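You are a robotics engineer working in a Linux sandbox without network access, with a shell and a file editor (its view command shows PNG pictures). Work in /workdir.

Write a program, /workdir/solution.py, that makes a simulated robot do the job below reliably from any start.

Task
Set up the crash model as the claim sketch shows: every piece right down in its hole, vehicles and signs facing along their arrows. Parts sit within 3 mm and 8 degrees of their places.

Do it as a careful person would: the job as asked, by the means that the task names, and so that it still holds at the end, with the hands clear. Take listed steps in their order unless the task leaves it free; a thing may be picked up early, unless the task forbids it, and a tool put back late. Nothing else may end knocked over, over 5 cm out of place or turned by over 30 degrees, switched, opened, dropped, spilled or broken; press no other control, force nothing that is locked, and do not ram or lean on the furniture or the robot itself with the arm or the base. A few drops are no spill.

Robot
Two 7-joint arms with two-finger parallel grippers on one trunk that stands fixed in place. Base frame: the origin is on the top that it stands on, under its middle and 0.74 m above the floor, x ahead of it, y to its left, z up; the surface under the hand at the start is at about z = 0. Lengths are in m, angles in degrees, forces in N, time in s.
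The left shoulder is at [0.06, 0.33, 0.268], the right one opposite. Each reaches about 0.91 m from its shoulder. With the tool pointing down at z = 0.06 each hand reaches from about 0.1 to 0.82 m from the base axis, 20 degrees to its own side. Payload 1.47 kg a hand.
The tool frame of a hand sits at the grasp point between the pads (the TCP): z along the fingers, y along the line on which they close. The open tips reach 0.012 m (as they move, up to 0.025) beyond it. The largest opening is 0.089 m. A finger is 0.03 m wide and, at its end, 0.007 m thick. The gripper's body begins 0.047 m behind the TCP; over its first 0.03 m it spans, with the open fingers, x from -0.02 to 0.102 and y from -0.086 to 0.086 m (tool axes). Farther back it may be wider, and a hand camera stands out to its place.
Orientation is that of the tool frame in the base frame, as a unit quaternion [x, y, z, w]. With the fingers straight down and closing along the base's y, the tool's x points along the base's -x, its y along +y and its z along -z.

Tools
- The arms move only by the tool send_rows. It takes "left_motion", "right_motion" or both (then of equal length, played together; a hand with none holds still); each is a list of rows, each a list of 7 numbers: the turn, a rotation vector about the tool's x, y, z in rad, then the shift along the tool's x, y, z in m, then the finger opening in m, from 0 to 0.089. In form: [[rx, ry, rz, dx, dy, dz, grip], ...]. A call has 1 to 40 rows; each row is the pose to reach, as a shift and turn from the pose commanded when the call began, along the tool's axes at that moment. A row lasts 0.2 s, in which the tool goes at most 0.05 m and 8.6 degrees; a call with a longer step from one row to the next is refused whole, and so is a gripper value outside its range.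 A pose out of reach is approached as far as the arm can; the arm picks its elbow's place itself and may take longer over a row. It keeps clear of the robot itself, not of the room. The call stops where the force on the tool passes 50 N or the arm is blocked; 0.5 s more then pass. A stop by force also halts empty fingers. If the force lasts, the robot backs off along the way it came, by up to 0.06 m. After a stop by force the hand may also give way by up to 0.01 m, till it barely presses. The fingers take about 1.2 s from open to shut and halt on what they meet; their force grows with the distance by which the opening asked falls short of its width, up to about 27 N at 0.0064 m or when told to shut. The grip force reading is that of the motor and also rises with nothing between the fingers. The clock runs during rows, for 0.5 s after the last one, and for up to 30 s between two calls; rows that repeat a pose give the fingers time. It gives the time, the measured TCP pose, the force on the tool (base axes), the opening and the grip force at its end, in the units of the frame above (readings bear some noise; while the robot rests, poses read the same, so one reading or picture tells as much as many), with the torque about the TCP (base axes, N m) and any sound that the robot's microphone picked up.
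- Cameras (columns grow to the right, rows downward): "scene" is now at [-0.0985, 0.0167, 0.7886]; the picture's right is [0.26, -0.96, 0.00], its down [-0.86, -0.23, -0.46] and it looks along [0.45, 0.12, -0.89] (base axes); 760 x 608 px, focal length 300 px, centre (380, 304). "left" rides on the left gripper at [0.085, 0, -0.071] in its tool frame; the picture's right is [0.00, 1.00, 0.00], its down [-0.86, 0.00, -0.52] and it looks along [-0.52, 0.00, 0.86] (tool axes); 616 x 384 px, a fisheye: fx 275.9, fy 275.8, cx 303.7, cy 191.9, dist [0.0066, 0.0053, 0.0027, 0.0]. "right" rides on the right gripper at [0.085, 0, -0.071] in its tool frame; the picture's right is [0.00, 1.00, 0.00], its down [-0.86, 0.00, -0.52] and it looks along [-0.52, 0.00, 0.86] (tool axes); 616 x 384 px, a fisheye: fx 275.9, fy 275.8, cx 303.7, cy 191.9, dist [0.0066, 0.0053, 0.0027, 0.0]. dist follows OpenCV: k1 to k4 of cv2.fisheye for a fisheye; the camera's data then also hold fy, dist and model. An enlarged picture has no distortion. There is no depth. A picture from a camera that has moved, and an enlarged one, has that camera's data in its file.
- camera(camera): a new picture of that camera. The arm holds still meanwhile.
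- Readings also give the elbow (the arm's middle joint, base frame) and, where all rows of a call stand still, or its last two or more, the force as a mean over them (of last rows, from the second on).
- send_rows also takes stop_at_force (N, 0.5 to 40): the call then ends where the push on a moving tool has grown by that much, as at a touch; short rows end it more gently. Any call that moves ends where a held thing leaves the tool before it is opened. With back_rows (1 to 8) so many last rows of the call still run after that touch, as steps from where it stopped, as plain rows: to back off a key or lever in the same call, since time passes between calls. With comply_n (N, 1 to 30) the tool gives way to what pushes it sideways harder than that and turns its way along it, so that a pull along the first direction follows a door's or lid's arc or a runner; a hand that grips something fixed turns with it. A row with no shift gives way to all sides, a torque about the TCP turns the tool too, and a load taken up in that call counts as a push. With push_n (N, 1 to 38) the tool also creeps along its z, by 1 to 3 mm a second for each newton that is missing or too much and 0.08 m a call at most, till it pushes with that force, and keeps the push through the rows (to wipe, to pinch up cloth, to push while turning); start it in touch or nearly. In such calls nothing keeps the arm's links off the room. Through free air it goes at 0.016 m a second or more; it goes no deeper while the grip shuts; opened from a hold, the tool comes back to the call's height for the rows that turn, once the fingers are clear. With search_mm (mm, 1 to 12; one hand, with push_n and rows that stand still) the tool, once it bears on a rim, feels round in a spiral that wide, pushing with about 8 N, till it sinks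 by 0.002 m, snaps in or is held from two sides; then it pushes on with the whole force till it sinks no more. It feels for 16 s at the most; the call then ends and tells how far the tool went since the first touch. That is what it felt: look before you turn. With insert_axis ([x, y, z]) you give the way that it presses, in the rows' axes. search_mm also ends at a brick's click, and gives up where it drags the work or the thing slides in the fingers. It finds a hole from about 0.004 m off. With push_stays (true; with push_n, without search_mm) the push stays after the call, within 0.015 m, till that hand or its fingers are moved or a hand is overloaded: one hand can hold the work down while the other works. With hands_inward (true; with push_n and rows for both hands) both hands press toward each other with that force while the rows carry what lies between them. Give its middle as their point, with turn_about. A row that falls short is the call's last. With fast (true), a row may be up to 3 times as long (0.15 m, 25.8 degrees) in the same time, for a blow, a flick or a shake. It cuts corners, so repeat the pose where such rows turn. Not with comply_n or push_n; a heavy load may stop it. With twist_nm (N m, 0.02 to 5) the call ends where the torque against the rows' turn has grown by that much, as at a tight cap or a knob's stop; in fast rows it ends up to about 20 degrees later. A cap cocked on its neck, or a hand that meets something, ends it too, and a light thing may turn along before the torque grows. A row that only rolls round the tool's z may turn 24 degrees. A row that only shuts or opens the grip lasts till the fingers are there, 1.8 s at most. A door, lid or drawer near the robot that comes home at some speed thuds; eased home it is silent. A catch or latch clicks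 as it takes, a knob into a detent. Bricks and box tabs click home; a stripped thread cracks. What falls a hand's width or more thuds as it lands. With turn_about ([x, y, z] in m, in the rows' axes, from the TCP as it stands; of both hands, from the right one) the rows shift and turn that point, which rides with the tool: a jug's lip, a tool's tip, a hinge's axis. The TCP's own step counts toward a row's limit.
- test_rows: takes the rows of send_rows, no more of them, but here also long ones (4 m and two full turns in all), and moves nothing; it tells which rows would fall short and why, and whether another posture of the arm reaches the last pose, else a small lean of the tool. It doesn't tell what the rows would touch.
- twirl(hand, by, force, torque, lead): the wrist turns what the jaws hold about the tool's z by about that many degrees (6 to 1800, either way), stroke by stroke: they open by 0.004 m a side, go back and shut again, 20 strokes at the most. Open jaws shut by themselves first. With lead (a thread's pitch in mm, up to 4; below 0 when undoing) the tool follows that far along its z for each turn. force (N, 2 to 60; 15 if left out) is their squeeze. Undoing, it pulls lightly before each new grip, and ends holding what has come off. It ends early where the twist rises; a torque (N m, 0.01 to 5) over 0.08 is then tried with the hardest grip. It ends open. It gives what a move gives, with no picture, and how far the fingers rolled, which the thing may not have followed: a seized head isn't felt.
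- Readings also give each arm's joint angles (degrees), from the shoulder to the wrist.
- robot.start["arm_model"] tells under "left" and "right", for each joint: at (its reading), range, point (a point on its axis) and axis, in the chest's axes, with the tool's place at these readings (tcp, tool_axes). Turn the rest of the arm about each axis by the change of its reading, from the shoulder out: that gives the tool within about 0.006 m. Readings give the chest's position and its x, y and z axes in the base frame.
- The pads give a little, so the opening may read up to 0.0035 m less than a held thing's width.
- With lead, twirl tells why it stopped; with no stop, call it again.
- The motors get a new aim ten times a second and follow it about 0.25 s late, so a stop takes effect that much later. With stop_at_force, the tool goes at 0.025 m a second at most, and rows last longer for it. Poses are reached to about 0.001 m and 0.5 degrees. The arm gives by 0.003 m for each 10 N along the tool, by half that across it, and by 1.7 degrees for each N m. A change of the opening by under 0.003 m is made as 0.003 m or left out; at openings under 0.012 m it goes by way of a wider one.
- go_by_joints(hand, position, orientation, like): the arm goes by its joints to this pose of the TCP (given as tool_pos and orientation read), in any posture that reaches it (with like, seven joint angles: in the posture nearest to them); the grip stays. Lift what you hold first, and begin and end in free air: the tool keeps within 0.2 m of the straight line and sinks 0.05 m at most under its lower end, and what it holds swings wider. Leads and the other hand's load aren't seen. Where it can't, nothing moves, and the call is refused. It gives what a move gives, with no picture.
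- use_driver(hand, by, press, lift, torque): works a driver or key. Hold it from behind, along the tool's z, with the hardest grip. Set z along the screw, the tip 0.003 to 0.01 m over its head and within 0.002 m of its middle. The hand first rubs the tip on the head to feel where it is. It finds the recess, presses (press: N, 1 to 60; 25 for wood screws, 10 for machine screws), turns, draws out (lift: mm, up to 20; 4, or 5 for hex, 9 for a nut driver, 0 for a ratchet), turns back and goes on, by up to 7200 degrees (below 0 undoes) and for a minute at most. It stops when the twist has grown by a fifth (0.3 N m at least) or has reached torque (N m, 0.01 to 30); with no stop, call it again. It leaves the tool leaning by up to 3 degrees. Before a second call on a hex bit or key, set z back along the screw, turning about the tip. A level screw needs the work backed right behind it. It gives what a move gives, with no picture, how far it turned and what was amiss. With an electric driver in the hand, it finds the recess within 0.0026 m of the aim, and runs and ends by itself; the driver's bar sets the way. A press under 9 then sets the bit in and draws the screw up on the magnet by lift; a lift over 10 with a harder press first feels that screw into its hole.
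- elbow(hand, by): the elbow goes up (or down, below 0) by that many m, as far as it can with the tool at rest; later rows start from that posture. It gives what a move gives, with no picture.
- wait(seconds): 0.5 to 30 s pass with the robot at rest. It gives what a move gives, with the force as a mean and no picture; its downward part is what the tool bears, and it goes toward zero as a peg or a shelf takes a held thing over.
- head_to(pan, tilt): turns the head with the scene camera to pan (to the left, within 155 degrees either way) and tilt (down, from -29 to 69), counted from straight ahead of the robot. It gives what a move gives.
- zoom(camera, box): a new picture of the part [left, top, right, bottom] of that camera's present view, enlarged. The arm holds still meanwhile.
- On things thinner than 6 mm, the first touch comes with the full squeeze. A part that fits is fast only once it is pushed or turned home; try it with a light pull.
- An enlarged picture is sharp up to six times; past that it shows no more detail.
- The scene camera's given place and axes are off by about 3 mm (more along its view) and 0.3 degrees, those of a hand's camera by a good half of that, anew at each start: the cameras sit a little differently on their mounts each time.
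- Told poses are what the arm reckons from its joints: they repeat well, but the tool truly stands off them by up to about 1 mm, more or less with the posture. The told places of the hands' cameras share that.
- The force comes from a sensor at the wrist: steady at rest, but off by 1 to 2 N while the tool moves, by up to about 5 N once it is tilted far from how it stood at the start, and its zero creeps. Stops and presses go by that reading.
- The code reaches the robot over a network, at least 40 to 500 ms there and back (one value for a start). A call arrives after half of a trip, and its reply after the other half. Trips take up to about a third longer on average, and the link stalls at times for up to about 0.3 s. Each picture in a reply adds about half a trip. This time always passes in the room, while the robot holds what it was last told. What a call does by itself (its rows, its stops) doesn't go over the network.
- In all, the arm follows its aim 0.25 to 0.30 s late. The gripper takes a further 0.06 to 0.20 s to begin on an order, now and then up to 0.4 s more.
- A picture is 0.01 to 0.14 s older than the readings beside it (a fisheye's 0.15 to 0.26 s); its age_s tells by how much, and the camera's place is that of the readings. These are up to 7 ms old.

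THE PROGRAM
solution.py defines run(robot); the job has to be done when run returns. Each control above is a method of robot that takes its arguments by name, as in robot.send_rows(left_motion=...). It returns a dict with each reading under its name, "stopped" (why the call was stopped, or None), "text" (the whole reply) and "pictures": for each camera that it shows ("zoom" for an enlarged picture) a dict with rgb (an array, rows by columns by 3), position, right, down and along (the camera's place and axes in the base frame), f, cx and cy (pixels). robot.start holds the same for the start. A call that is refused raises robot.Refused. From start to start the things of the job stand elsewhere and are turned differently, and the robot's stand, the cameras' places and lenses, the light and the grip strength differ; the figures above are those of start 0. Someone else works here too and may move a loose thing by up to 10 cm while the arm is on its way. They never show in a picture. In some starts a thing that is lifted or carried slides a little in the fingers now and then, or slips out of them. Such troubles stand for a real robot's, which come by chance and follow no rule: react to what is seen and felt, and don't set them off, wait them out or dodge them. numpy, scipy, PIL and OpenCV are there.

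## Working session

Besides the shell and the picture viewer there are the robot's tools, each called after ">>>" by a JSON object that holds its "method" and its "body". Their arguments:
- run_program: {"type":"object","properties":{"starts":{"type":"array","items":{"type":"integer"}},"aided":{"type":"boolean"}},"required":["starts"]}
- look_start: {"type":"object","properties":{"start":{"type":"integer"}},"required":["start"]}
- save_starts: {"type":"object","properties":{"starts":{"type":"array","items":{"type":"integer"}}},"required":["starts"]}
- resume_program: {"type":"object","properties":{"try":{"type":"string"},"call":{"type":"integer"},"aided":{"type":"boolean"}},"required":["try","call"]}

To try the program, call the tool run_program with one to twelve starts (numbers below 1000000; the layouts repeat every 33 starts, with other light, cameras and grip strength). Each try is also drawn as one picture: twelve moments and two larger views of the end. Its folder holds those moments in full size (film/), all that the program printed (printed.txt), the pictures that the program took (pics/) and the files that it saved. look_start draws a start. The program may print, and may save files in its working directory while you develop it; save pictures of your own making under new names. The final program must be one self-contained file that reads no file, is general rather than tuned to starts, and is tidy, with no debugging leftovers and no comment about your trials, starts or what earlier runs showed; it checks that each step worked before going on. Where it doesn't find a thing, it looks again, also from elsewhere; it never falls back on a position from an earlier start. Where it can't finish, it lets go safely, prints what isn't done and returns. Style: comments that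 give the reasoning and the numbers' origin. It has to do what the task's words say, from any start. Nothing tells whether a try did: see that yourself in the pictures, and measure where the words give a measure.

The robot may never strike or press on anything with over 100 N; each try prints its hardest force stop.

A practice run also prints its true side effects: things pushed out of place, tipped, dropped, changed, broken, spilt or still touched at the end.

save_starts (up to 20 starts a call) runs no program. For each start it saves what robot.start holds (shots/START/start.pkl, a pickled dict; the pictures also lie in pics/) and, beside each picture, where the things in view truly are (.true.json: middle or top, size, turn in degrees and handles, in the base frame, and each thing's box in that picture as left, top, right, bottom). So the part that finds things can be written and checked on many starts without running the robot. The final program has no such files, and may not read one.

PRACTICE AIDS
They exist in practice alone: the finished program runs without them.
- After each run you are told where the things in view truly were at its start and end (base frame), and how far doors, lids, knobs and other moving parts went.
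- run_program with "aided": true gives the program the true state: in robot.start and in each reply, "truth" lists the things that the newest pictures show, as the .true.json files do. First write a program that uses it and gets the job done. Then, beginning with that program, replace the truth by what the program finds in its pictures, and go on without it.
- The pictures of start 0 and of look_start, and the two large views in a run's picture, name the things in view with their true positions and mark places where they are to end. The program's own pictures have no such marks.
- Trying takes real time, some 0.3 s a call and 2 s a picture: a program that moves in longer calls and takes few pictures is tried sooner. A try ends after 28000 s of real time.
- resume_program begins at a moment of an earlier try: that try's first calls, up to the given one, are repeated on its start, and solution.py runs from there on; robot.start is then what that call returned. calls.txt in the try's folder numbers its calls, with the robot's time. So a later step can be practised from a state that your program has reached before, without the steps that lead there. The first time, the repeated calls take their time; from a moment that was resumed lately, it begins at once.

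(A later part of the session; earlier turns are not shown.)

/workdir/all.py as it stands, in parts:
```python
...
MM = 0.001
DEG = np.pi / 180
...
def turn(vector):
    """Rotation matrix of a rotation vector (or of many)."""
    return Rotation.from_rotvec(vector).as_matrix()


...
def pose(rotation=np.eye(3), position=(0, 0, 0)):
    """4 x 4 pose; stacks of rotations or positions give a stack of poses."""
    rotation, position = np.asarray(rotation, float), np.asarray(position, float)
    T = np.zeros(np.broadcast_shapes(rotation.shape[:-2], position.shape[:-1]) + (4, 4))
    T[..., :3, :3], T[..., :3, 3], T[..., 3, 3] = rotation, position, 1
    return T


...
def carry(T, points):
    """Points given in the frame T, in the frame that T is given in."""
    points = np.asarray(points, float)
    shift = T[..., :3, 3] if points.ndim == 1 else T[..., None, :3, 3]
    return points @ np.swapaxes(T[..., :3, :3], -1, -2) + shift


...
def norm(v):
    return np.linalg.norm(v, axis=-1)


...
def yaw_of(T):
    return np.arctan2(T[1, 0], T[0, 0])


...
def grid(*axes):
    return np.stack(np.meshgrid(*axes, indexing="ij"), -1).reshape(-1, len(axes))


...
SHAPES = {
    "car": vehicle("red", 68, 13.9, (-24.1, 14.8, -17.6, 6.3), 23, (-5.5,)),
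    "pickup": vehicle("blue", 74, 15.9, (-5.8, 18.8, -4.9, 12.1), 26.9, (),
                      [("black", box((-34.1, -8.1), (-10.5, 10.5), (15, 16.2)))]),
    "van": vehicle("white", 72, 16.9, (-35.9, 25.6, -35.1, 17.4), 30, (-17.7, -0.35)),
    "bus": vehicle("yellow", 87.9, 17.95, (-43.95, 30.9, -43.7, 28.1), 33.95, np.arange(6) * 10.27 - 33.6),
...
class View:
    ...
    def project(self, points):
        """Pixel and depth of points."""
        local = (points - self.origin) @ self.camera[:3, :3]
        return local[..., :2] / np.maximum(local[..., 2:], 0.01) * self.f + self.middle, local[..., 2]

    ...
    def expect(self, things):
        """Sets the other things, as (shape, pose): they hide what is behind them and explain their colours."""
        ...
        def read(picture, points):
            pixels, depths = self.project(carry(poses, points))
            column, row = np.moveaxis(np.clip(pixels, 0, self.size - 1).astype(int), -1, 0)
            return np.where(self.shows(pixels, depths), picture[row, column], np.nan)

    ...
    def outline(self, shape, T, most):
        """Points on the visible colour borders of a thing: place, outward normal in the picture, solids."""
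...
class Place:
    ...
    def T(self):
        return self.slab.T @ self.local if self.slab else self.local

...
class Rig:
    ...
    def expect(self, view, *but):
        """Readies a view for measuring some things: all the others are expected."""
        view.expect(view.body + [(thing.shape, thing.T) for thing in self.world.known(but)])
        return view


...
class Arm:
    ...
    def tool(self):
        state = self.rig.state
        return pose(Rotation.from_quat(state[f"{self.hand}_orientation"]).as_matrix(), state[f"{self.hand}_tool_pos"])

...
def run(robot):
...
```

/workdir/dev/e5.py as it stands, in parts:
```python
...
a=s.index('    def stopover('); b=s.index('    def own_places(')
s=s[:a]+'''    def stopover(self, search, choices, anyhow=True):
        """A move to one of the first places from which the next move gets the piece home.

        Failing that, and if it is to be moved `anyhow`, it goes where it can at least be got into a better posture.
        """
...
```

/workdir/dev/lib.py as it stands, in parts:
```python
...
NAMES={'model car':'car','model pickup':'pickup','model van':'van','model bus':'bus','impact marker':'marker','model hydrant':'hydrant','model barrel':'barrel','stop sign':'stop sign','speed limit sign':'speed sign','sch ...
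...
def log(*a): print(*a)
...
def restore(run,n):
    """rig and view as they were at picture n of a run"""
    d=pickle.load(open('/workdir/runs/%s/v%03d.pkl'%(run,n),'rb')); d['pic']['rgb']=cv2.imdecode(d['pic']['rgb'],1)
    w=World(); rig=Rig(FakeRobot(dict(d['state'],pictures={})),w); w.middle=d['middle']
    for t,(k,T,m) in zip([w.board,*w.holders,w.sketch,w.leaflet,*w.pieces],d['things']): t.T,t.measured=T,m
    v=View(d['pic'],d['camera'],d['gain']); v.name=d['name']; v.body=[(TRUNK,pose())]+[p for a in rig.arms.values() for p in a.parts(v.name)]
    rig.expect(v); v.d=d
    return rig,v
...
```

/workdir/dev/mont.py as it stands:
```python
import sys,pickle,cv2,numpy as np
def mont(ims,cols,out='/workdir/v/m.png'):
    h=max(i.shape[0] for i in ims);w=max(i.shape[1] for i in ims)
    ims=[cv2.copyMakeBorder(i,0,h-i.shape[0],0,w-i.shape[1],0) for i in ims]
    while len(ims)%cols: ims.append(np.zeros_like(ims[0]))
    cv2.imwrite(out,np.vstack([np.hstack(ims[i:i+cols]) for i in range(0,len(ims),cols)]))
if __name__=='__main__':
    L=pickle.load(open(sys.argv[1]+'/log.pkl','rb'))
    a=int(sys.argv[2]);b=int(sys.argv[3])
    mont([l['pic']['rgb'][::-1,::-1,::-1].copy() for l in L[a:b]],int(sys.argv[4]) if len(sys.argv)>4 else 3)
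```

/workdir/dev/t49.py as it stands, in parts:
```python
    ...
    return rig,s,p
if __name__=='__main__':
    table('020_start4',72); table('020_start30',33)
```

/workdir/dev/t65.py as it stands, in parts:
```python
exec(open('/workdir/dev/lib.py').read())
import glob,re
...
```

```bash
cd /workdir; sed -n 268,300p runs/024_start18/log.txt | cut -c1-200 | sed 's/^\[[0-9]*\]//'; echo; sed -n 478,529p runs/024_start10/log.txt | cut -c1-200| sed 's/^\[[0-9]*\]//'; echo;  sed -n 795,830p runs/024_start10/log.txt | cut -c1-200| sed 's/^\[[0-9]*\]//'
```

```text
       truth: err [-0.1  0.5 -0.8] yaw 169 tilt 90/90 z 0.044
 MOVE bus up -0.00 left w24 tip [-7.  0. 25.] lean 60/-30 cost 6.6 -> OWN t=353
   posture off [ 37.   1. -38.  -1.   5.   7.  -4.] links 100 mm
   picture 53 left t=362
     refit holder share 0.76 [ 2.36 -0.91  0.91] [-0.15  0.09 -0.08]
   examined bus as bus 0.76 [241.  672.8  44.4] moved 1.8 up 0.01 gap 0.2 plain
     rival 0.52
       truth: err [ 1.  -0.2  0.4] yaw 50 tilt 90/90 z 0.044
   replan bus up 0.01 left w24 tip [-7.  0. 25.] lean 60/-30 cost 5.0 -> OWN
   gripped True gap 26.0 of 24.0 off [ 0.16 -0.23 -0.14]
   picture 54 left t=373
   in hand: share 0.76 moved [0.33 0.47 0.28] [-0.13  0.19  0.42]
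       truth: err [0.8 0.1 0.5] yaw 70 tilt 90/90 z 0.089
   put bus up 0.00 left w26 tip [-8.  1. 25.] lean 60/-30 cost 1.9 -> OWN
   test of 26 + 2 left hand would fall short: row ..28 (row 27: the arm would meet the robot's body; short by 0.074 m and 0.0 degrees; another posture of the arm reaches the last pose)
   posture off [-130.  -33.  121.   16.  -51.   71.   66.] links 47 mm
   picture 55 left t=388
   in hand: share 0.77 moved [-0.11 -0.15  0.07] [ 0.11 -0.12  0.29]
       truth: err [-0.8  0.5 -1. ] yaw 0 tilt 0/0 z 0.118
     refit board share 0.97 [-2.7   0.72 -0.02] [ 0.16  0.05 -0.05]
   missed by 8.7 mm 0.3 deg [-17. -42.  63. 168.  56.  19. 174.]
   missed by 46.8 mm 0.3 deg [-17. -42.  63. 168.  56.  19. 174.]
 SETBACK Setback("the bus won't go in") 
   put bus up 1.00 left w26 tip [-8.  0. 25.] lean -30/-30 cost 0.5 -> flat [0. 0. 1.]
   bearings left [-2.53 -0.8  -0.03] 0.5 deg
   posture off [-0. -0. -0.  1.  0. -0. -0.] links 100 mm
   picture 56 left t=399
   in hand: share 0.85 moved [ 0.27 -0.07  0.22] [ 0.22  0.31 -0.25]
       truth: err [ 0.3  0.7 -0.4] yaw 0 tilt 1/1 z 0.107
   stopped: send_rows stopped in row 6 (left hand): the force on the tool changed by as much as was asked; the commanded pose now lies on the row's line, as far along as the tool got
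   missed by 2.4 mm 0.2 deg [-56.  25.  -6. 114.   2.  72.  -3.]
   picture 57 left t=412
     refit board share 0.41 [2.08 1.37 0.19] [-0.06 -0.26 -0.37]

   in hand: share 0.82 moved [ 0.15 -0.09  0.23] [-0.38  0.54 -0.13]
       truth: err [ 0.7 -1.  -0.1] yaw 24 tilt 1/1 z 0.046
     refit holder share 0.68 [ 0.2  -0.74 -0.  ] [0.15 0.04 0.35]
   pushed: left 9.4 drift [ 0.04  0.48 -3.03] [-0.59 -0.38  0.22] force [1.5, -2.1, 5.0]
     eased [ 0.  -1.   1.6] [1.7, -2.5, 1.1]
   bearings left [ 0.  -0.6  1.7] 0.2 deg
   picture 97 left t=803
   in hand: share 0.83 moved [0.2  0.14 0.12] [-0.15  0.05 -0.09]
       truth: err [ 1.2 -0.6 -0. ] yaw 24 tilt 0/1 z 0.046
     refit holder share 0.68 [-0.07  0.09  0.04] [-0.01 -0.01  0.01]
   pushed: left 8.1 drift [ 0.57 -0.23 -3.91] [-1.37 -1.59 -0.1 ] force [0.1, -1.9, 8.4]
     eased [-0.1 -0.4  1.3] [1.9, -2.8, 1.0]
   bearings left [-0.1 -0.3  1.3] 0.3 deg
   pushed: left 8.1 drift [ 0.3   0.21 -1.18] [-2.06 -0.94 -0.01] force [-0.3, -2.5, 8.3]
     eased [ 0.4 -1.4  1.7] [1.9, -3.0, 0.9]
   bearings left [ 0.3 -1.4  1.7] 0.2 deg
   picture 98 left t=825
   in hand: share 0.83 moved [-0.01  0.21 -0.  ] [-0.32  1.14 -0.07]
       truth: err [ 1.8 -0.9 -0.2] yaw 24 tilt 1/2 z 0.046
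     refit holder share 0.68 [ 0.29 -0.18 -0.07] [ 0.02 -0.01  0.05]
   pushed: left 9.5 drift [ 0.6  -0.05 -2.53] [-1.7  -1.36  0.01] force [2.0, -2.5, 7.9]
     eased [ 0.1 -0.6  1.1] [2.3, -2.8, 0.6]
   bearings left [ 0.1 -0.4  1.2] 0.5 deg
   picture 99 left t=839
   in hand: share 0.84 moved [ 0.1  -0.19  0.25] [ 0.48  0.34 -0.09]
       truth: err [ 0.9 -1.3 -0.2] yaw 23 tilt 1/1 z 0.046
     refit holder share 0.69 [-0.05 -0.3   0.03] [-0.03  0.02 -0.05]
   pushed: left 8.7 drift [ 1.02 -0.73 -3.56] [-1.7  -0.27  0.01] force [4.7, -3.8, 4.7]
     eased [-0.8 -0.1  1.9] [2.1, -2.7, 0.9]
   bearings left [-0.8  0.   1.9] 0.4 deg
   picture 100 left t=854
   in hand: share 0.81 moved [ 0.06 -0.32 -0.1 ] [-0.09  0.73 -0.09]
       truth: err [ 0.7 -1.6  0.1] yaw 23 tilt 1/1 z 0.046
     refit holder share 0.70 [-0.07 -0.34 -0.04] [-0.01  0.02 -0.02]
   pushed: left 9.5 drift [ 1.05 -0.09 -2.42] [-1.23 -1.15  0.16] force [2.2, -2.8, 8.5]
     eased [-0.1 -0.8  1. ] [2.0, -3.1, 0.7]
   bearings left [ 0.  -0.5  1.1] 0.3 deg
   picture 101 left t=868
   in hand: share 0.88 moved [0.14 0.28 0.07] [-0.33  0.27 -0.06]
       truth: err [ 1.  -1.4 -0.1] yaw 23 tilt 1/1 z 0.046
     refit holder share 0.70 [ 0.21 -0.08 -0.02] [-0.   -0.03  0.1 ]
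   pushed: left 9.6 drift [ 0.98  0.09 -2.38] [-1.42 -1.4  -0.02] force [1.3, -3.0, 8.8]
     eased [ 0.3 -0.8  1. ] [2.1, -3.3, 1.2]
   bearings left [ 0.3 -0.7  1. ] 0.4 deg
   picture 102 left t=882
   in hand: share 0.87 moved [ 0.05  0.11 -0.28] [ 0.48  0.32 -0.08]
       truth: err [ 1.9 -1.7 -0.2] yaw 23 tilt 1/0 z 0.046
     refit holder share 0.71 [ 0.49 -0.04 -0.02] [-0.01 -0.01  0.01]
   pushed: left 9.2 drift [ 0.32  1.22 -2.65] [-2.01 -1.44  0.3 ] force [2.4, -3.4, 8.7]
     eased [ 0.3 -2.2  2. ] [1.9, -3.4, 1.4]
   bearings left [ 0.3 -2.   2. ] 0.3 deg
 SETBACK Setback("the barrel won't go in") 

       truth: err [0.9 0.1 1.6] yaw 43 tilt 0/2 z 0.065
     refit board share 0.97 [ 0.1  -0.08  0.02] [ 0.03 -0.01  0.  ]
   pushed: left 10.3 drift [-0.57 -0.91 -1.8 ] [-1.43 -0.43 -0.37] force [2.0, -3.0, 7.6]
     eased [-1.  -0.8  1.4] [2.6, -3.8, 2.6]
   bearings left [-1.  -1.   1.4] 0.5 deg
   picture 154 left t=1305
   in hand: share 0.87 moved [0.02 0.13 0.11] [ 0.63 -0.1  -0.02]
       truth: err [0.6 0.4 1.1] yaw 44 tilt 1/2 z 0.066
     refit board share 0.97 [ 0.14  0.04 -0.01] [-0.01  0.    0.01]
   pushed: left 11.0 drift [-0.21 -0.73 -1.02] [-1.68 -0.43 -0.51] force [1.8, -3.1, 7.5]
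     eased [-1.2 -0.3  0.9] [2.6, -3.5, 1.7]
   bearings left [-1.2 -0.2  0.9] 0.3 deg
   picture 155 left t=1320
   in hand: share 0.82 moved [ 0.02 -0.33 -0.05] [-1.16  0.18  0.  ]
       truth: err [0.9 0.3 1.7] yaw 43 tilt 1/3 z 0.065
     refit board share 0.97 [-0.13 -0.19  0.  ] [-0.   -0.01 -0.  ]
   pushed: left 10.8 drift [-0.34  0.04 -0.64] [-1.2   0.12  0.19] force [1.9, -2.7, 9.6]
     eased [-0.8  0.1  0.1] [2.6, -3.1, 3.2]
   picture 156 left t=1334
   in hand: share 0.82 moved [ 0.07  0.09 -0.03] [ 0.41 -0.05  0.01]
       truth: err [ 1.  -0.3  1.8] yaw 43 tilt 0/2 z 0.064
     refit board share 0.97 [0.19 0.29 0.01] [ 0.01  0.02 -0.02]
   pushed: left 10.4 drift [ 0.23 -1.   -1.27] [-0.49 -0.66 -0.04] force [1.9, -3.4, 7.4]
     eased [-1.3  0.2  0.9] [2.8, -3.6, 1.9]
   bearings left [-1.2  0.2  1.1] 0.3 deg
   picture 157 left t=1348
   in hand: share 0.83 moved [0.06 0.08 0.26] [ 0.41 -0.18 -0.02]
       truth: err [0.9 0.1 1.2] yaw 43 tilt 1/2 z 0.065
     refit board share 0.97 [0.03 0.02 0.  ] [ 0.01 -0.01 -0.01]
   pushed: left 10.8 drift [-0.11 -0.26 -1.14] [-1.13 -0.02 -0.39] force [1.9, -2.3, 7.3]
     eased [-0.9 -0.2  0.9] [2.8, -3.3, 1.8]
   bearings left [-0.9 -0.2  0.9] 0.2 deg
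 SETBACK Setback("the tree won't go in") 
   put tree up 1.00 left w32 tip [-0. -3. 35.] lean 62/61 cost 3.1 -> flat [0. 0. 1.]
   posture off [ 3.  0. -3.  0.  1. -0. -1.] links 79 mm
   picture 158 left t=1374
```

```bash
cd /workdir; grep -n -A3 "yaws \[" runs/024_start*/log.txt runs/023_start*/log.txt runs/020_start*/log.txt | grep -v "^--" | sed 's/log.txt.[0-9]*.\[[0-9]*\]//; s#runs/##' | awk '/yaws/{y=$0; next} /in hand/{h=$5; next} /truth/{print y, h, $(NF-5), $(NF-4), $(NF-3), $(NF-2)}' | cut -c1-170 | awk '{ if ($(NF-2)>5 || $(NF-2)<-5) print }'; grep -c "yaws \[" runs/02[034]_start*/log.txt | awk -F: '{s+=$2} END{print s}'
```

```text
024_start10/     yaws ['88:0.90', '4:0.86', '26:0.81', '58:0.89', '63:0.90', '73:0.90'] 0.90 yaw -32 tilt 75/76
024_start10/     yaws ['89:0.92', '15:0.88', '31:0.91', '45:0.97', '62:0.94', '75:0.94'] 0.97 yaw -10 tilt 76/76
024_start10/     yaws ['2:0.75', '8:0.81', '25:0.76', '43:0.74', '67:0.73', '85:0.78'] 0.81 yaw 8 tilt 1/1
024_start11/     yaws ['12:0.88', '19:0.92', '30:0.91', '35:0.91', '41:0.89', '89:0.84'] 0.92 yaw -9 tilt 0/0
024_start18/     yaws ['87:0.93', '5:0.92', '20:0.86', '50:0.86', '64:0.89', '79:0.93'] 0.93 yaw -9 tilt 1/1
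024_start20/     yaws ['88:0.89', '1:0.88', '30:0.80', '36:0.75', '48:0.74', '86:0.89'] 0.89 yaw -12 tilt 95/95
024_start20/     yaws ['89:0.89', '4:0.86', '29:0.84', '46:0.83', '61:0.86', '82:0.90'] 0.90 yaw -6 tilt 1/0
024_start9/     yaws ['86:0.76', '16:0.80', '30:0.77', '57:0.80', '61:0.80', '63:0.79'] 0.80 yaw 45 tilt 1/0
023_start12/     yaws ['1:0.91', '2:0.91', '18:0.76', '44:0.72', '62:0.74', '90:0.89'] 0.91 yaw 16 tilt 133/135
023_start12/     yaws ['0:0.85', '15:0.77', '23:0.78', '45:0.75', '63:0.75', '89:0.83'] 0.85 yaw -8 tilt 91/90
023_start24/     yaws ['82:0.83', '10:0.81', '30:0.79', '52:0.79', '66:0.82', '74:0.82'] 0.83 yaw 8 tilt 1/1
023_start30/     yaws ['1:0.86', '10:0.84', '18:0.85', '36:0.81', '54:0.81', '73:0.81'] 0.86 yaw -7 tilt 1/0
020_start25/     yaws ['1:0.76', '6:0.76', '29:0.73', '46:0.73', '61:0.76', '86:0.77'] 0.77 yaw -6 tilt 1/1
020_start25/     yaws ['89:0.90', '11:0.86', '26:0.87', '42:0.86', '59:0.87', '85:0.90'] 0.90 yaw 45 tilt 75/75
020_start25/     yaws ['90:0.81', '9:0.79', '24:0.77', '39:0.73', '73:0.78', '81:0.80'] 0.81 yaw 34 tilt 76/75
020_start26/     yaws ['0:0.85', '87:0.82', '2:0.86', '64:0.78', '74:0.81', '76:0.79'] 0.86 yaw 11 tilt 95/95
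020_start28/     yaws ['84:0.81', '6:0.78', '23:0.64', '48:0.53', '62:0.66', '74:0.73'] 0.81 yaw -9 tilt 95/95
110
```

```bash
cd /workdir; cat > dev/t66.py <<'E'
exec(open('/workdir/dev/lib.py').read())
def crop(run,n,half=13):
    rig,v=restore(run,n); h,(k,held)=next((h,x) for h,x in v.d['held'].items() if x[0]); T=rig.arms[h].tool@held
    c,d=v.project(carry(T,-2*MM*Z)); r=int(half*MM*v.f/d); im=cv2.getRectSubPix(v.rgb,(2*r,2*r),tuple(c))[::-1,::-1,::-1]
    im=cv2.resize(im,(300,300),interpolation=cv2.INTER_CUBIC); im=np.uint8(255*(np.clip(im,0,255)/255)**0.6)
    cv2.putText(im,'%s %d %.1fpx/mm'%(run[4:],n,v.f/d*MM),(3,14),0,0.5,(0,255,255),1); return im
if __name__=='__main__':
  mont([crop(a.split(':')[0],int(a.split(':')[1])) for a in sys.argv[1:]],6)
E
grep -n "picture\|MOVE\|yaws" runs/024_start10/log.txt | grep -B3 -A1 yaws | cut -c1-150 | tail -42
```

```text
--
418:[165] MOVE barrel up -0.08 left w32 tip [ -2. -11.   7.] lean -30/-30 cost 6.9 -> flat [-1.  -0.2 -0.1] t=633
420:[165]   picture 89 left t=667
427:[214]   picture 90 left t=709
428:[214]     yaws ['3:0.89', '24:0.93', '24:0.93', '25:0.93', '55:0.84', '88:0.87']
445:[224]   picture 91 left t=740
--
456:[225] MOVE barrel up -0.08 left w15 tip [-3.  2.  9.] lean 50/-45 cost 14.6 -> OWN t=753
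458:[225]   picture 93 left t=763
466:[225]   picture 94 left t=775
467:[225]     yaws ['88:0.75', '12:0.73', '23:0.76', '29:0.75', '70:0.69', '86:0.73']
473:[226]   picture 95 left t=785
--
560:[229] MOVE barrel up -0.09 left w15 tip [-7.  1.  7.] lean 65/-30 cost 11.6 -> OWN t=928
562:[229]   picture 118 left t=936
569:[230]   picture 119 left t=948
570:[230]     yaws ['5:0.75', '6:0.75', '8:0.74', '42:0.62', '66:0.71', '72:0.71']
575:[230]   picture 120 left t=957
--
720:[256] MOVE tree up 0.22 left w32 tip [ 3.  1. 28.] lean 7/7 cost 6.0 -> flat [-0.9 -0.3  0.2] t=1170
724:[257]   picture 143 left t=1185
731:[257]   picture 144 left t=1197
732:[257]     yaws ['88:0.90', '4:0.86', '26:0.81', '58:0.89', '63:0.90', '73:0.90']
738:[257]   picture 145 left t=1206
--
751:[258]   picture 147 left t=1225
761:[258]   picture 148 left t=1237
769:[259]   picture 149 left t=1249
770:[259]     yaws ['89:0.92', '15:0.88', '31:0.91', '45:0.97', '62:0.94', '75:0.94']
776:[259]   picture 150 left t=1258
--
841:[262] MOVE tree up 1.00 left w32 tip [-1. -1. 23.] lean -20/-20 cost 3.6 -> OWN t=1386
843:[262]   picture 160 left t=1394
852:[262]   picture 161 left t=1406
853:[262]     yaws ['89:0.77', '20:0.79', '39:0.85', '43:0.85', '47:0.83', '73:0.79']
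859:[262]   picture 162 left t=1415
--
874:[263] MOVE tree up 1.00 left w32 tip [-2.  2. 26.] lean -19/-20 cost 3.9 -> OWN t=1434
876:[263]   picture 165 left t=1442
884:[263]   picture 166 left t=1454
885:[264]     yaws ['2:0.75', '8:0.81', '25:0.76', '43:0.74', '67:0.73', '85:0.78']
891:[264]   picture 167 left t=1461
```

```bash
cd /workdir; python dev/t66.py 024_start9:{105,106,107} 024_start10:{94,95,96,149,150,151,161,162,163,166,167,168,119,120,121}
```

```text
(no output)
```

View /workdir/v/m.png

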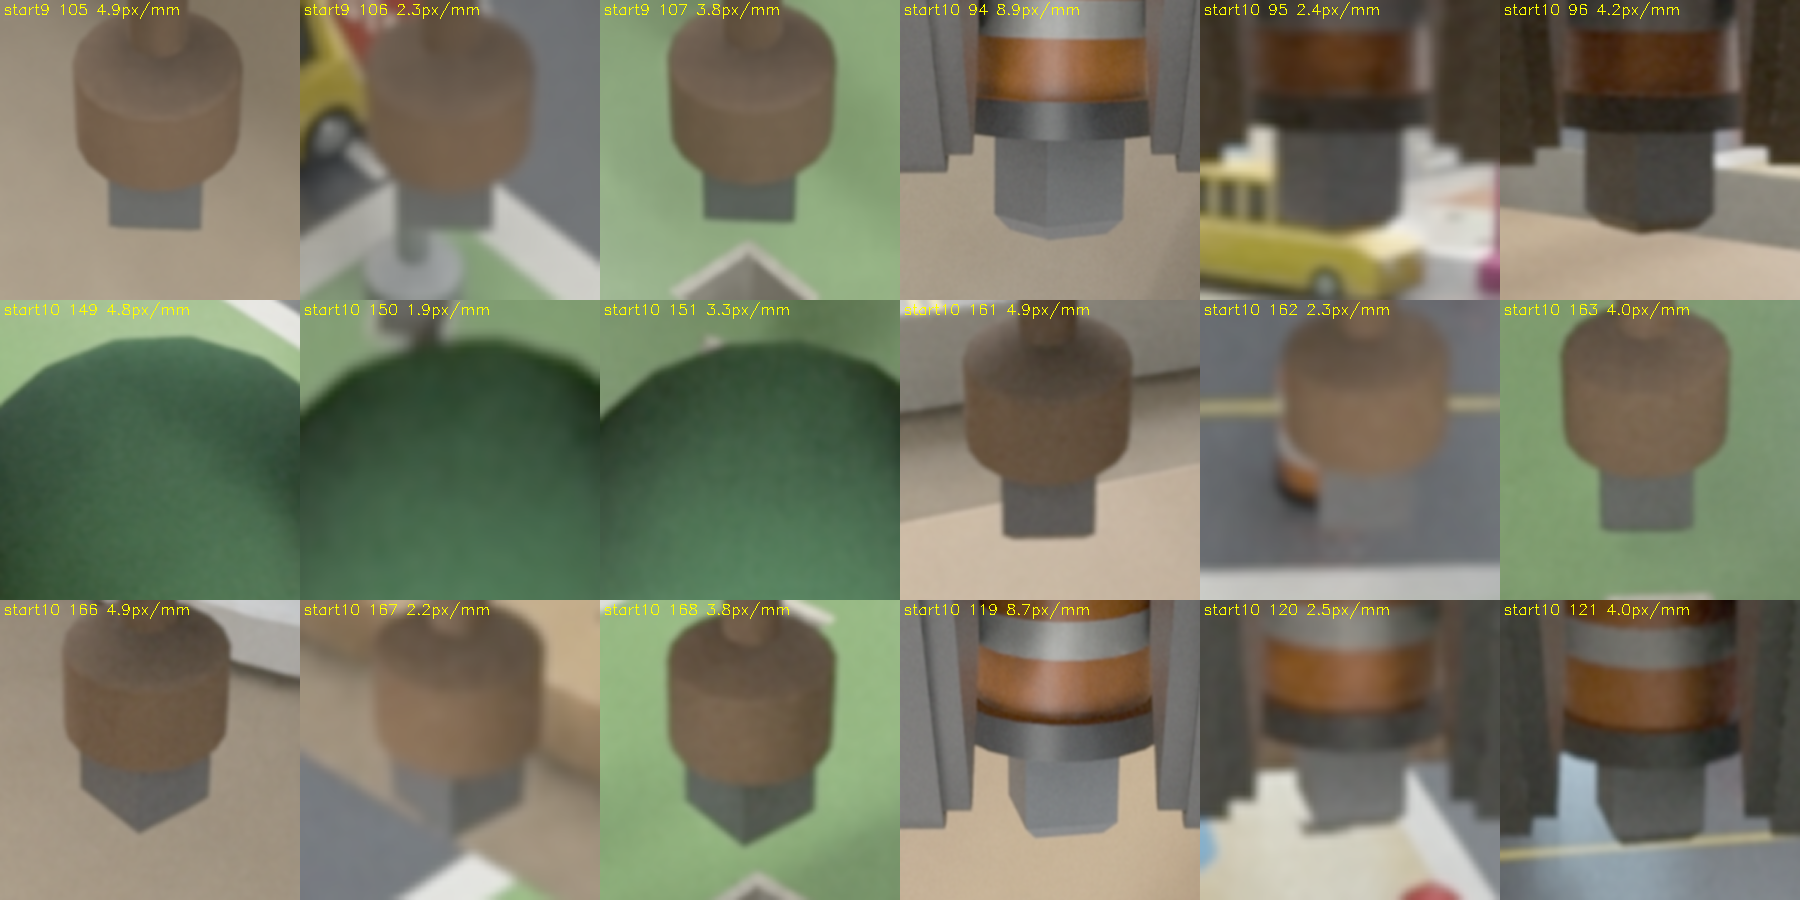

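```bash
cd /workdir; cat > dev/t67.py <<'E'
exec(open('/workdir/dev/lib.py').read())
import glob,re
# samples: first in-hand view of an unseated round piece, with the true turn taken from the next upright in-hand views
out=[]
for f in sorted(glob.glob('runs/02[0-9]_start*/log.txt')):
    run=f.split('/')[1]; t=open(f).read()
    for n in map(int,re.findall(r'picture (\d+) \w+ t=\d+\n\[\d+\] +yaws',t)):
        D=[pickle.load(open('runs/%s/v%03d.pkl'%(run,m),'rb')) for m in (n,n+1)]
        h,(k,held)=next((h,x) for h,x in D[0]['held'].items() if x[0])
        if D[1]['held'][h][0]!=k: continue
        s=D[1]['state']; tool=pose(Rotation.from_quat(s[h+'_orientation']).as_matrix(),s[h+'_tool_pos']); T=tool@D[1]['held'][h][1]
        ts=[x for x in s.get('truth') or [] if NAMES.get(x['name'])==k]
        if not ts or T[2,2]<0.98: continue
        tr=min(ts,key=lambda x:norm(carry(T,SHAPES[k].centre)-x['centre']))
        if tr['tilt']>5 or norm(carry(T,SHAPES[k].centre)-tr['centre'])>0.006: continue
        err=(yaw_of(T)/DEG-tr['yaw']+45)%90-45
        out.append((run,n,h,k,D[1]['held'][h][1],err))
pickle.dump(out,open('dev/pegs.pkl','wb')); print(len(out)); e=np.abs([o[-1] for o in out]); print(np.sort(e).round(0))
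E
python dev/t67.py
cat > dev/t68.py <<'E'
exec(open('/workdir/dev/lib.py').read())
S=pickle.load(open('dev/pegs.pkl','rb'))
def peg_scores(view,shape,T,cap,sh,inner_too=False):
    px=MM*view.f/norm(T[:3,3]-view.origin); root=np.sqrt(view.rgb+12)
    shifts=grid(*[np.linspace(-sh,sh,7)]*2)*px
    scores=[]
    for yaw in YAWS:
        Ty=T@pose(turn(Z*yaw))
        points,normals,inner,outer=view.outline(shape,Ty,2000); k=(inner==0)&(outer<0)
        if k.sum()<6: scores.append(0); continue
        p=view.project(carry(Ty,points[k]))[0]+shifts[:,None]; n=normals[k]*max(1,0.25*px)
        a,b=(cv2.remap(root,np.float32(p+s*n),None,cv2.INTER_LINEAR) for s in (1,-1))
        g=norm(a-b); scores.append(cap(g).mean(1).max())
    return np.array(scores)
YAWS=np.arange(-45,45,3)*DEG
off=int(sys.argv[1]) if len(sys.argv)>1 else 0
res={}
for run,n,h,k,held,err in S:
    rig,v=restore(run,n+off); p=next(p for p in rig.world.pieces if p.kind==k and p.T is not None and norm((p.T-rig.arms[h].tool@held)[:3,3])<0.015) if v.d['held'][h][0] else None
    if p is None: continue
    rig.expect(v,p); T=rig.arms[h].tool@held
    row=[]
    for name,cap,sh in (('lin',lambda g:g,0.6),('sqrt',np.sqrt,0.6),('log',lambda g:np.log(g+0.3)+1.3,0.6),('sqrt1',np.sqrt,1.0),('sqrt.3',np.sqrt,0.3)):
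        sc=peg_scores(v,SHAPES[k],T,cap,sh); e=(err+YAWS[np.argmax(sc)]/DEG+45)%90-45
        res.setdefault(name,[]).append(abs(e)); row.append(e)
    if max(np.abs(row))>6: print(run,n,k,'old %.0f'%err,np.round(row),sc.max().round(2))
for name,e in res.items(): e=np.array(e); print(name,len(e),'median %.1f'%np.median(e),'>6:',(e>6).sum(),'>12:',(e>12).sum())
E
OMP_NUM_THREADS=1 python dev/t68.py
```

```text
99
[ 0.  0.  0.  0.  0.  0.  0.  0.  0.  0.  0.  0.  0.  0.  0.  0.  0.  0.  0.  0.  0.  0.  0.  0.  0.  0.  1.  1.  1.  1.  1.  1.  1.  1.  1.  1.  1.  1.  1.  1.  1.  1.
  1.  1.  1.  1.  1.  1.  1.  1.  1.  1.  1.  1.  1.  2.  2.  2.  2.  2.  2.  2.  2.  2.  2.  2.  2.  2.  2.  2.  2.  3.  3.  3.  3.  3.  3.  3.  3.  3.  4.  4.  4.  4.
  5.  5.  5.  5.  6.  7.  7.  8.  8.  9.  9.  9. 24. 43. 44.]
020_start26 71 marker old 6 [9. 6. 6. 6. 6.] 1.3
020_start26 142 tree old 8 [8. 8. 8. 8. 8.] 1.91
024_start10 94 barrel old 24 [9. 9. 9. 9. 3.] 1.79
024_start18 69 hydrant old -1 [-1. -1. -7. -1. -1.] 2.2
lin 99 median 1.0 >6: 3 >12: 0
sqrt 99 median 1.0 >6: 2 >12: 0
log 99 median 1.0 >6: 3 >12: 0
sqrt1 99 median 0.9 >6: 2 >12: 0
sqrt.3 99 median 1.0 >6: 1 >12: 0
```

```bash
cd /workdir; export OMP_NUM_THREADS=1; python dev/t68.py 1 > v/a.txt & python dev/t68.py 2; wait; cat v/a.txt
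```

```text
020_start0 101 barrel old 0 [-24. -27. -27. -12.  -3.] 0.82
020_start0 147 tree old 1 [-14. -14. -14.   1. -14.] 1.12
020_start25 61 hydrant old -1 [ 5. -1. -1. -1. 11.] 1.37
020_start25 66 barrel old 0 [  6.   3.   3.   0. -18.] 1.01
020_start26 81 barrel old 0 [ 0.  0.  0. -3. 18.] 0.75
020_start26 137 tree old 1 [-8. -8. -8. -2. -2.] 0.97
020_start28 154 barrel old -1 [  5.   2.   2. -37.  11.] 0.84
020_start4 218 barrel old 1 [-20. -20. -20. -20. -20.] 0.82
020_start4 256 tree old -3 [ 0.  0.  0.  0. 21.] 1.33
020_start5 105 tree old 2 [ 8.  8.  8.  2. 14.] 1.29
023_start12 85 hydrant old -0 [-0. -0. -0. -0. 15.] 1.5
023_start12 90 barrel old 0 [-9.  0.  0.  0.  3.] 0.74
023_start23 83 hydrant old -2 [-20. -20. -20. -14. -38.] 1.27
023_start30 76 hydrant old 0 [0. 0. 0. 0. 6.] 1.24
023_start30 81 barrel old -7 [ 2.  2.  5. -1. 23.] 1.67
023_start30 111 tree old -0 [21. 24. 24. -0. 27.] 0.99
023_start4 110 barrel old -1 [-34. -34. -34. -37. -37.] 0.81
023_start8 77 barrel old 4 [-26. -26. -26. -20.   1.] 0.66
024_start10 65 hydrant old 1 [ 1.  1.  1.  1. 10.] 1.39
024_start10 94 barrel old 24 [-0. -0. -0. -3. 27.] 1.72
024_start10 161 tree old 1 [ 7.  4.  4.  1. 10.] 1.0
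024_start11 187 tree old -1 [-4. -7. -7. -1. -1.] 0.83
024_start18 79 barrel old -3 [ -9.  -9.  -9.   0. -15.] 0.93
024_start20 72 hydrant old 0 [3. 3. 3. 0. 6.] 1.6
024_start20 81 barrel old -2 [13. 13.  7. -2. -8.] 1.22
024_start20 111 tree old -7 [  5.   5.   5.  -1. -34.] 0.89
024_start7 92 barrel old -0 [15. 15. 15. 15. -0.] 1.22
024_start7 131 tree old 1 [  1. -32. -32. -29.   1.] 1.34
024_start9 117 tree old 2 [20. 17. 17.  2. 23.] 1.03
lin 99 median 1.3 >6: 16 >12: 10
sqrt 99 median 1.2 >6: 15 >12: 11
log 99 median 1.1 >6: 15 >12: 10
sqrt1 99 median 1.1 >6: 8 >12: 7
sqrt.3 99 median 2.0 >6: 22 >12: 15
020_start0 101 barrel old 0 [-3. -3. -3. 15. -3.] 0.95
020_start0 147 tree old 1 [-11. -11.  -8.  -5. -11.] 1.07
020_start25 61 hydrant old -1 [ 8.  5.  5. -1.  8.] 1.16
020_start25 96 tree old -5 [-44.   1.   1.   4. -44.] 1.15
020_start26 137 tree old 1 [-5. -5. -5.  1. -8.] 1.69
020_start28 154 barrel old -1 [ 14.  14.  14.  17. -10.] 1.33
020_start28 179 tree old -0 [ -6.  -6.  -6. -12.  -0.] 1.22
020_start4 256 tree old -3 [24. 24. 24.  0. 24.] 1.35
023_start12 95 barrel old -0 [6. 6. 6. 9. 6.] 1.83
023_start12 166 tree old 2 [  5.  -1. -16.  -1.  -4.] 0.83
023_start23 83 hydrant old -2 [-17. -17. -17.  -2. -32.] 1.38
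023_start30 76 hydrant old 0 [ 9. -3. -3.  0. 15.] 0.84
023_start30 81 barrel old -7 [ -7.  -7.  -1.  -1. -10.] 1.97
023_start30 111 tree old -0 [ -6.  -6.  -6.   3. -15.] 1.03
023_start30 116 tree old -1 [-4. -4. -4. 11. -4.] 1.83
023_start32 92 barrel old 1 [ -2.  -2.  -2.   1. -11.] 2.16
023_start32 97 barrel old -1 [-13.   2.   2.   2.   2.] 1.75
023_start4 105 hydrant old -1 [-22. -22. -22. -19. -22.] 0.96
023_start4 170 tree old 0 [-6. -3. -3.  6.  0.] 1.12
024_start10 94 barrel old 24 [30. 27. 27. 27. 33.] 2.17
024_start10 161 tree old 1 [13. 13. 13.  4. 19.] 0.87
024_start18 69 hydrant old -1 [-4. -4. -4. -7. -4.] 1.58
024_start18 79 barrel old -3 [ 0.  0.  0.  6. -3.] 1.92
024_start20 81 barrel old -2 [16.  4.  1. -2. 16.] 1.12
024_start20 118 tree old -5 [ 4. 19. 19.  1. 19.] 1.4
024_start7 131 tree old 1 [31. 31. 31. 34. 31.] 1.1
024_start9 117 tree old 2 [ 2.  2.  2. -1. 14.] 0.72
lin 99 median 2.4 >6: 16 >12: 10
sqrt 99 median 2.0 >6: 12 >12: 8
log 99 median 1.9 >6: 12 >12: 9
sqrt1 99 median 1.9 >6: 11 >12: 6
sqrt.3 99 median 2.6 >6: 18 >12: 12
```

```bash
cd /workdir && ls && wc -l src/*.py solution.py && ls runs | tail -12 && cat dev/mock.py | head -60
```

```text
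__pycache__
all.py
dev
pics
runs
shots
solution.py
src
src_bak1
src_bak2
src_bak3
src_bak4
src_bak5
src_bak6
start0
v
   207 src/a_geom.py
   169 src/b_shapes.py
   266 src/c_vision.py
   130 src/d_find.py
   140 src/e_body.py
   356 src/f_world.py
   356 src/g_arm.py
   349 src/h_plan.py
   388 src/i_survey.py
   294 src/j_job.py
    14 src/z_run.py
  2686 solution.py
  5355 total
w_28
w_29
w_3
w_30
w_31
w_32
w_4
w_5
w_6
w_7
w_8
w_9
"""Kinematic stand-in for the robot: mock.py WORLD_RUN [fault rate] [seed]. Logs to v/mock/log.txt"""
import sys,os,glob,pickle,time,shutil
run_name=sys.argv[1]; RATE=float(sys.argv[2]) if len(sys.argv)>2 else 0; SEED=int(sys.argv[3]) if len(sys.argv)>3 else 0
d='/workdir/runs/mock_%s_%d'%(run_name,SEED); shutil.rmtree(d,ignore_errors=True); os.makedirs(d); os.chdir(d)
exec(compile(open('/workdir/solution.py').read(),'/workdir/solution.py','exec'))
rnd=np.random.default_rng(SEED)
W=pickle.load(open('/workdir/runs/%s/world.pkl'%run_name,'rb'))
START=pickle.load(open('/workdir/shots/0/start.pkl','rb'))
TW=World()
for t,(k,T) in zip([TW.board,*TW.holders,TW.sketch,TW.leaflet,*TW.pieces],W['things']): t.T=T
def read_sketch(view,T,board): return [Place(board,T,k) for h,T,k in W['places']]
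PAL=np.array(list(COLOURS.values()),float)
def drop(p):
    g=TW.ground()
    for slab in TW.slabs():
        for H in slab.T@holes_of(slab):
            off=inverse(H)@p.T
            if norm(off[:2,3])<2.5*MM and -3*MM<off[2,3]<7*MM and off[2,2]>0.98:
                p.T=H@QUARTER_TURNS[int(np.round(yaw_of(off)/(np.pi/2)))%4]; return
    Rs=postures(p.kind,False); R=p.T[:3,:3]
    if is_round(p.kind): R=R@turn(Z*np.arctan2(-R[2,1],-R[2,0])) if abs(R[2,2])<0.99 else R
    best=Rs[np.argmax(Rs[:,2]@R[2])]; R=R@Rotation.align_vectors([R[2]],[best[2]])[0].as_matrix()
    c=p.centre; p.T=pose(R,c-R@p.shape.centre); p.T[2,3]+=0.1
    p.T=shifted(p.T,-Z*g.gap_below(p.shape)(p.T)[0])
def scatter(p,r):
    for _ in range(200):
        old=p.T; p.T=shifted(old,np.append(rnd.normal(0,r,2),0)); drop(p)
        if TW.on_desk(carry(p.T,p.shape.corners)).all() and np.ptp(TW.ground().height(carry(p.T,p.shape.corners),-3*MM))==0 and all(norm(o.centre-p.centre)>o.shape.radius+p.shape.radius for o in TW.pieces if o is not p): return
        p.T=old; r*=1.02
for p in TW.pieces: drop(p)
class Mock:
    class Refused(Exception): pass
    def __init__(s):
        s.t=0; s.pan=15; s.q={h:np.radians(START[h+'_joint angles']) for h in SIDES}; s.T={h:forward(h,s.q[h])[0] for h in SIDES}
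        s.gap={h:FULLY_OPEN for h in SIDES}; s.load={h:None for h in SIDES}
        s.start=s.reply(); s.start['pictures']=START['pictures']; s.lens=dict(START['pictures'])
    def reply(s,stopped=None):
        r=dict(time_s=s.t,stopped=stopped,text='',pictures={})
        for h in SIDES: r.update({h+'_tool_pos':s.T[h][:3,3].round(4),h+'_orientation':Rotation.from_matrix(s.T[h][:3,:3]).as_quat().round(3),h+'_joint angles':np.degrees(s.q[h]),h+'_finger_gap':s.gap[h],h+'_contact_force':[0,0,0]})
        inv={v:k for k,v in _NAMES.items()}
        r['truth']=[dict(name=inv[p.kind],centre=p.centre,yaw=yaw_of(p.T)/DEG+90*(p.kind in SIGNS),tilt=np.degrees(np.arccos(np.clip(p.T[2,2],-1,1)))) for p in TW.pieces]
        return r
    def ik(s,h,T,q):
        Q=arm_postures(h,T)
        if not len(Q): return None
        c=((Q-q)**2).sum(1)+0.15*(Q[:,2]**2+0.2*Q[:,4]**2); k=np.argmin(c); return Q[k]
    def poses(s,kw):
        h='left' if 'left_motion' in kw else 'right'; rows=np.array(kw[h+'_motion']); assert 1<=len(rows)<=40 and np.isfinite(rows).all()
        return h,s.T[h]@pose(turn(rows[:,:3]),rows[:,3:6]),rows[:,6]
    def test_rows(s,**kw):
        h,P,_=s.poses(kw); bad=any(s.ik(h,T,s.q[h]) is None for T in P) or rnd.random()<RATE/2
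        return dict(stopped=None,text='would fall short' if bad else 'every row is in reach',pictures={})
    def put(s,h,T):
        s.T[h]=T
        if s.load[h]: s.load[h][0].T=T@s.load[h][1]
    def send_rows(s,**kw):
        h,P,G=s.poses(kw); prev=s.T[h]
        for T in P:
            if norm((T-prev)[:3,3])>0.0501 or angle_between(T,prev)>8.61*DEG: raise s.Refused('step too long')
            prev=T
```

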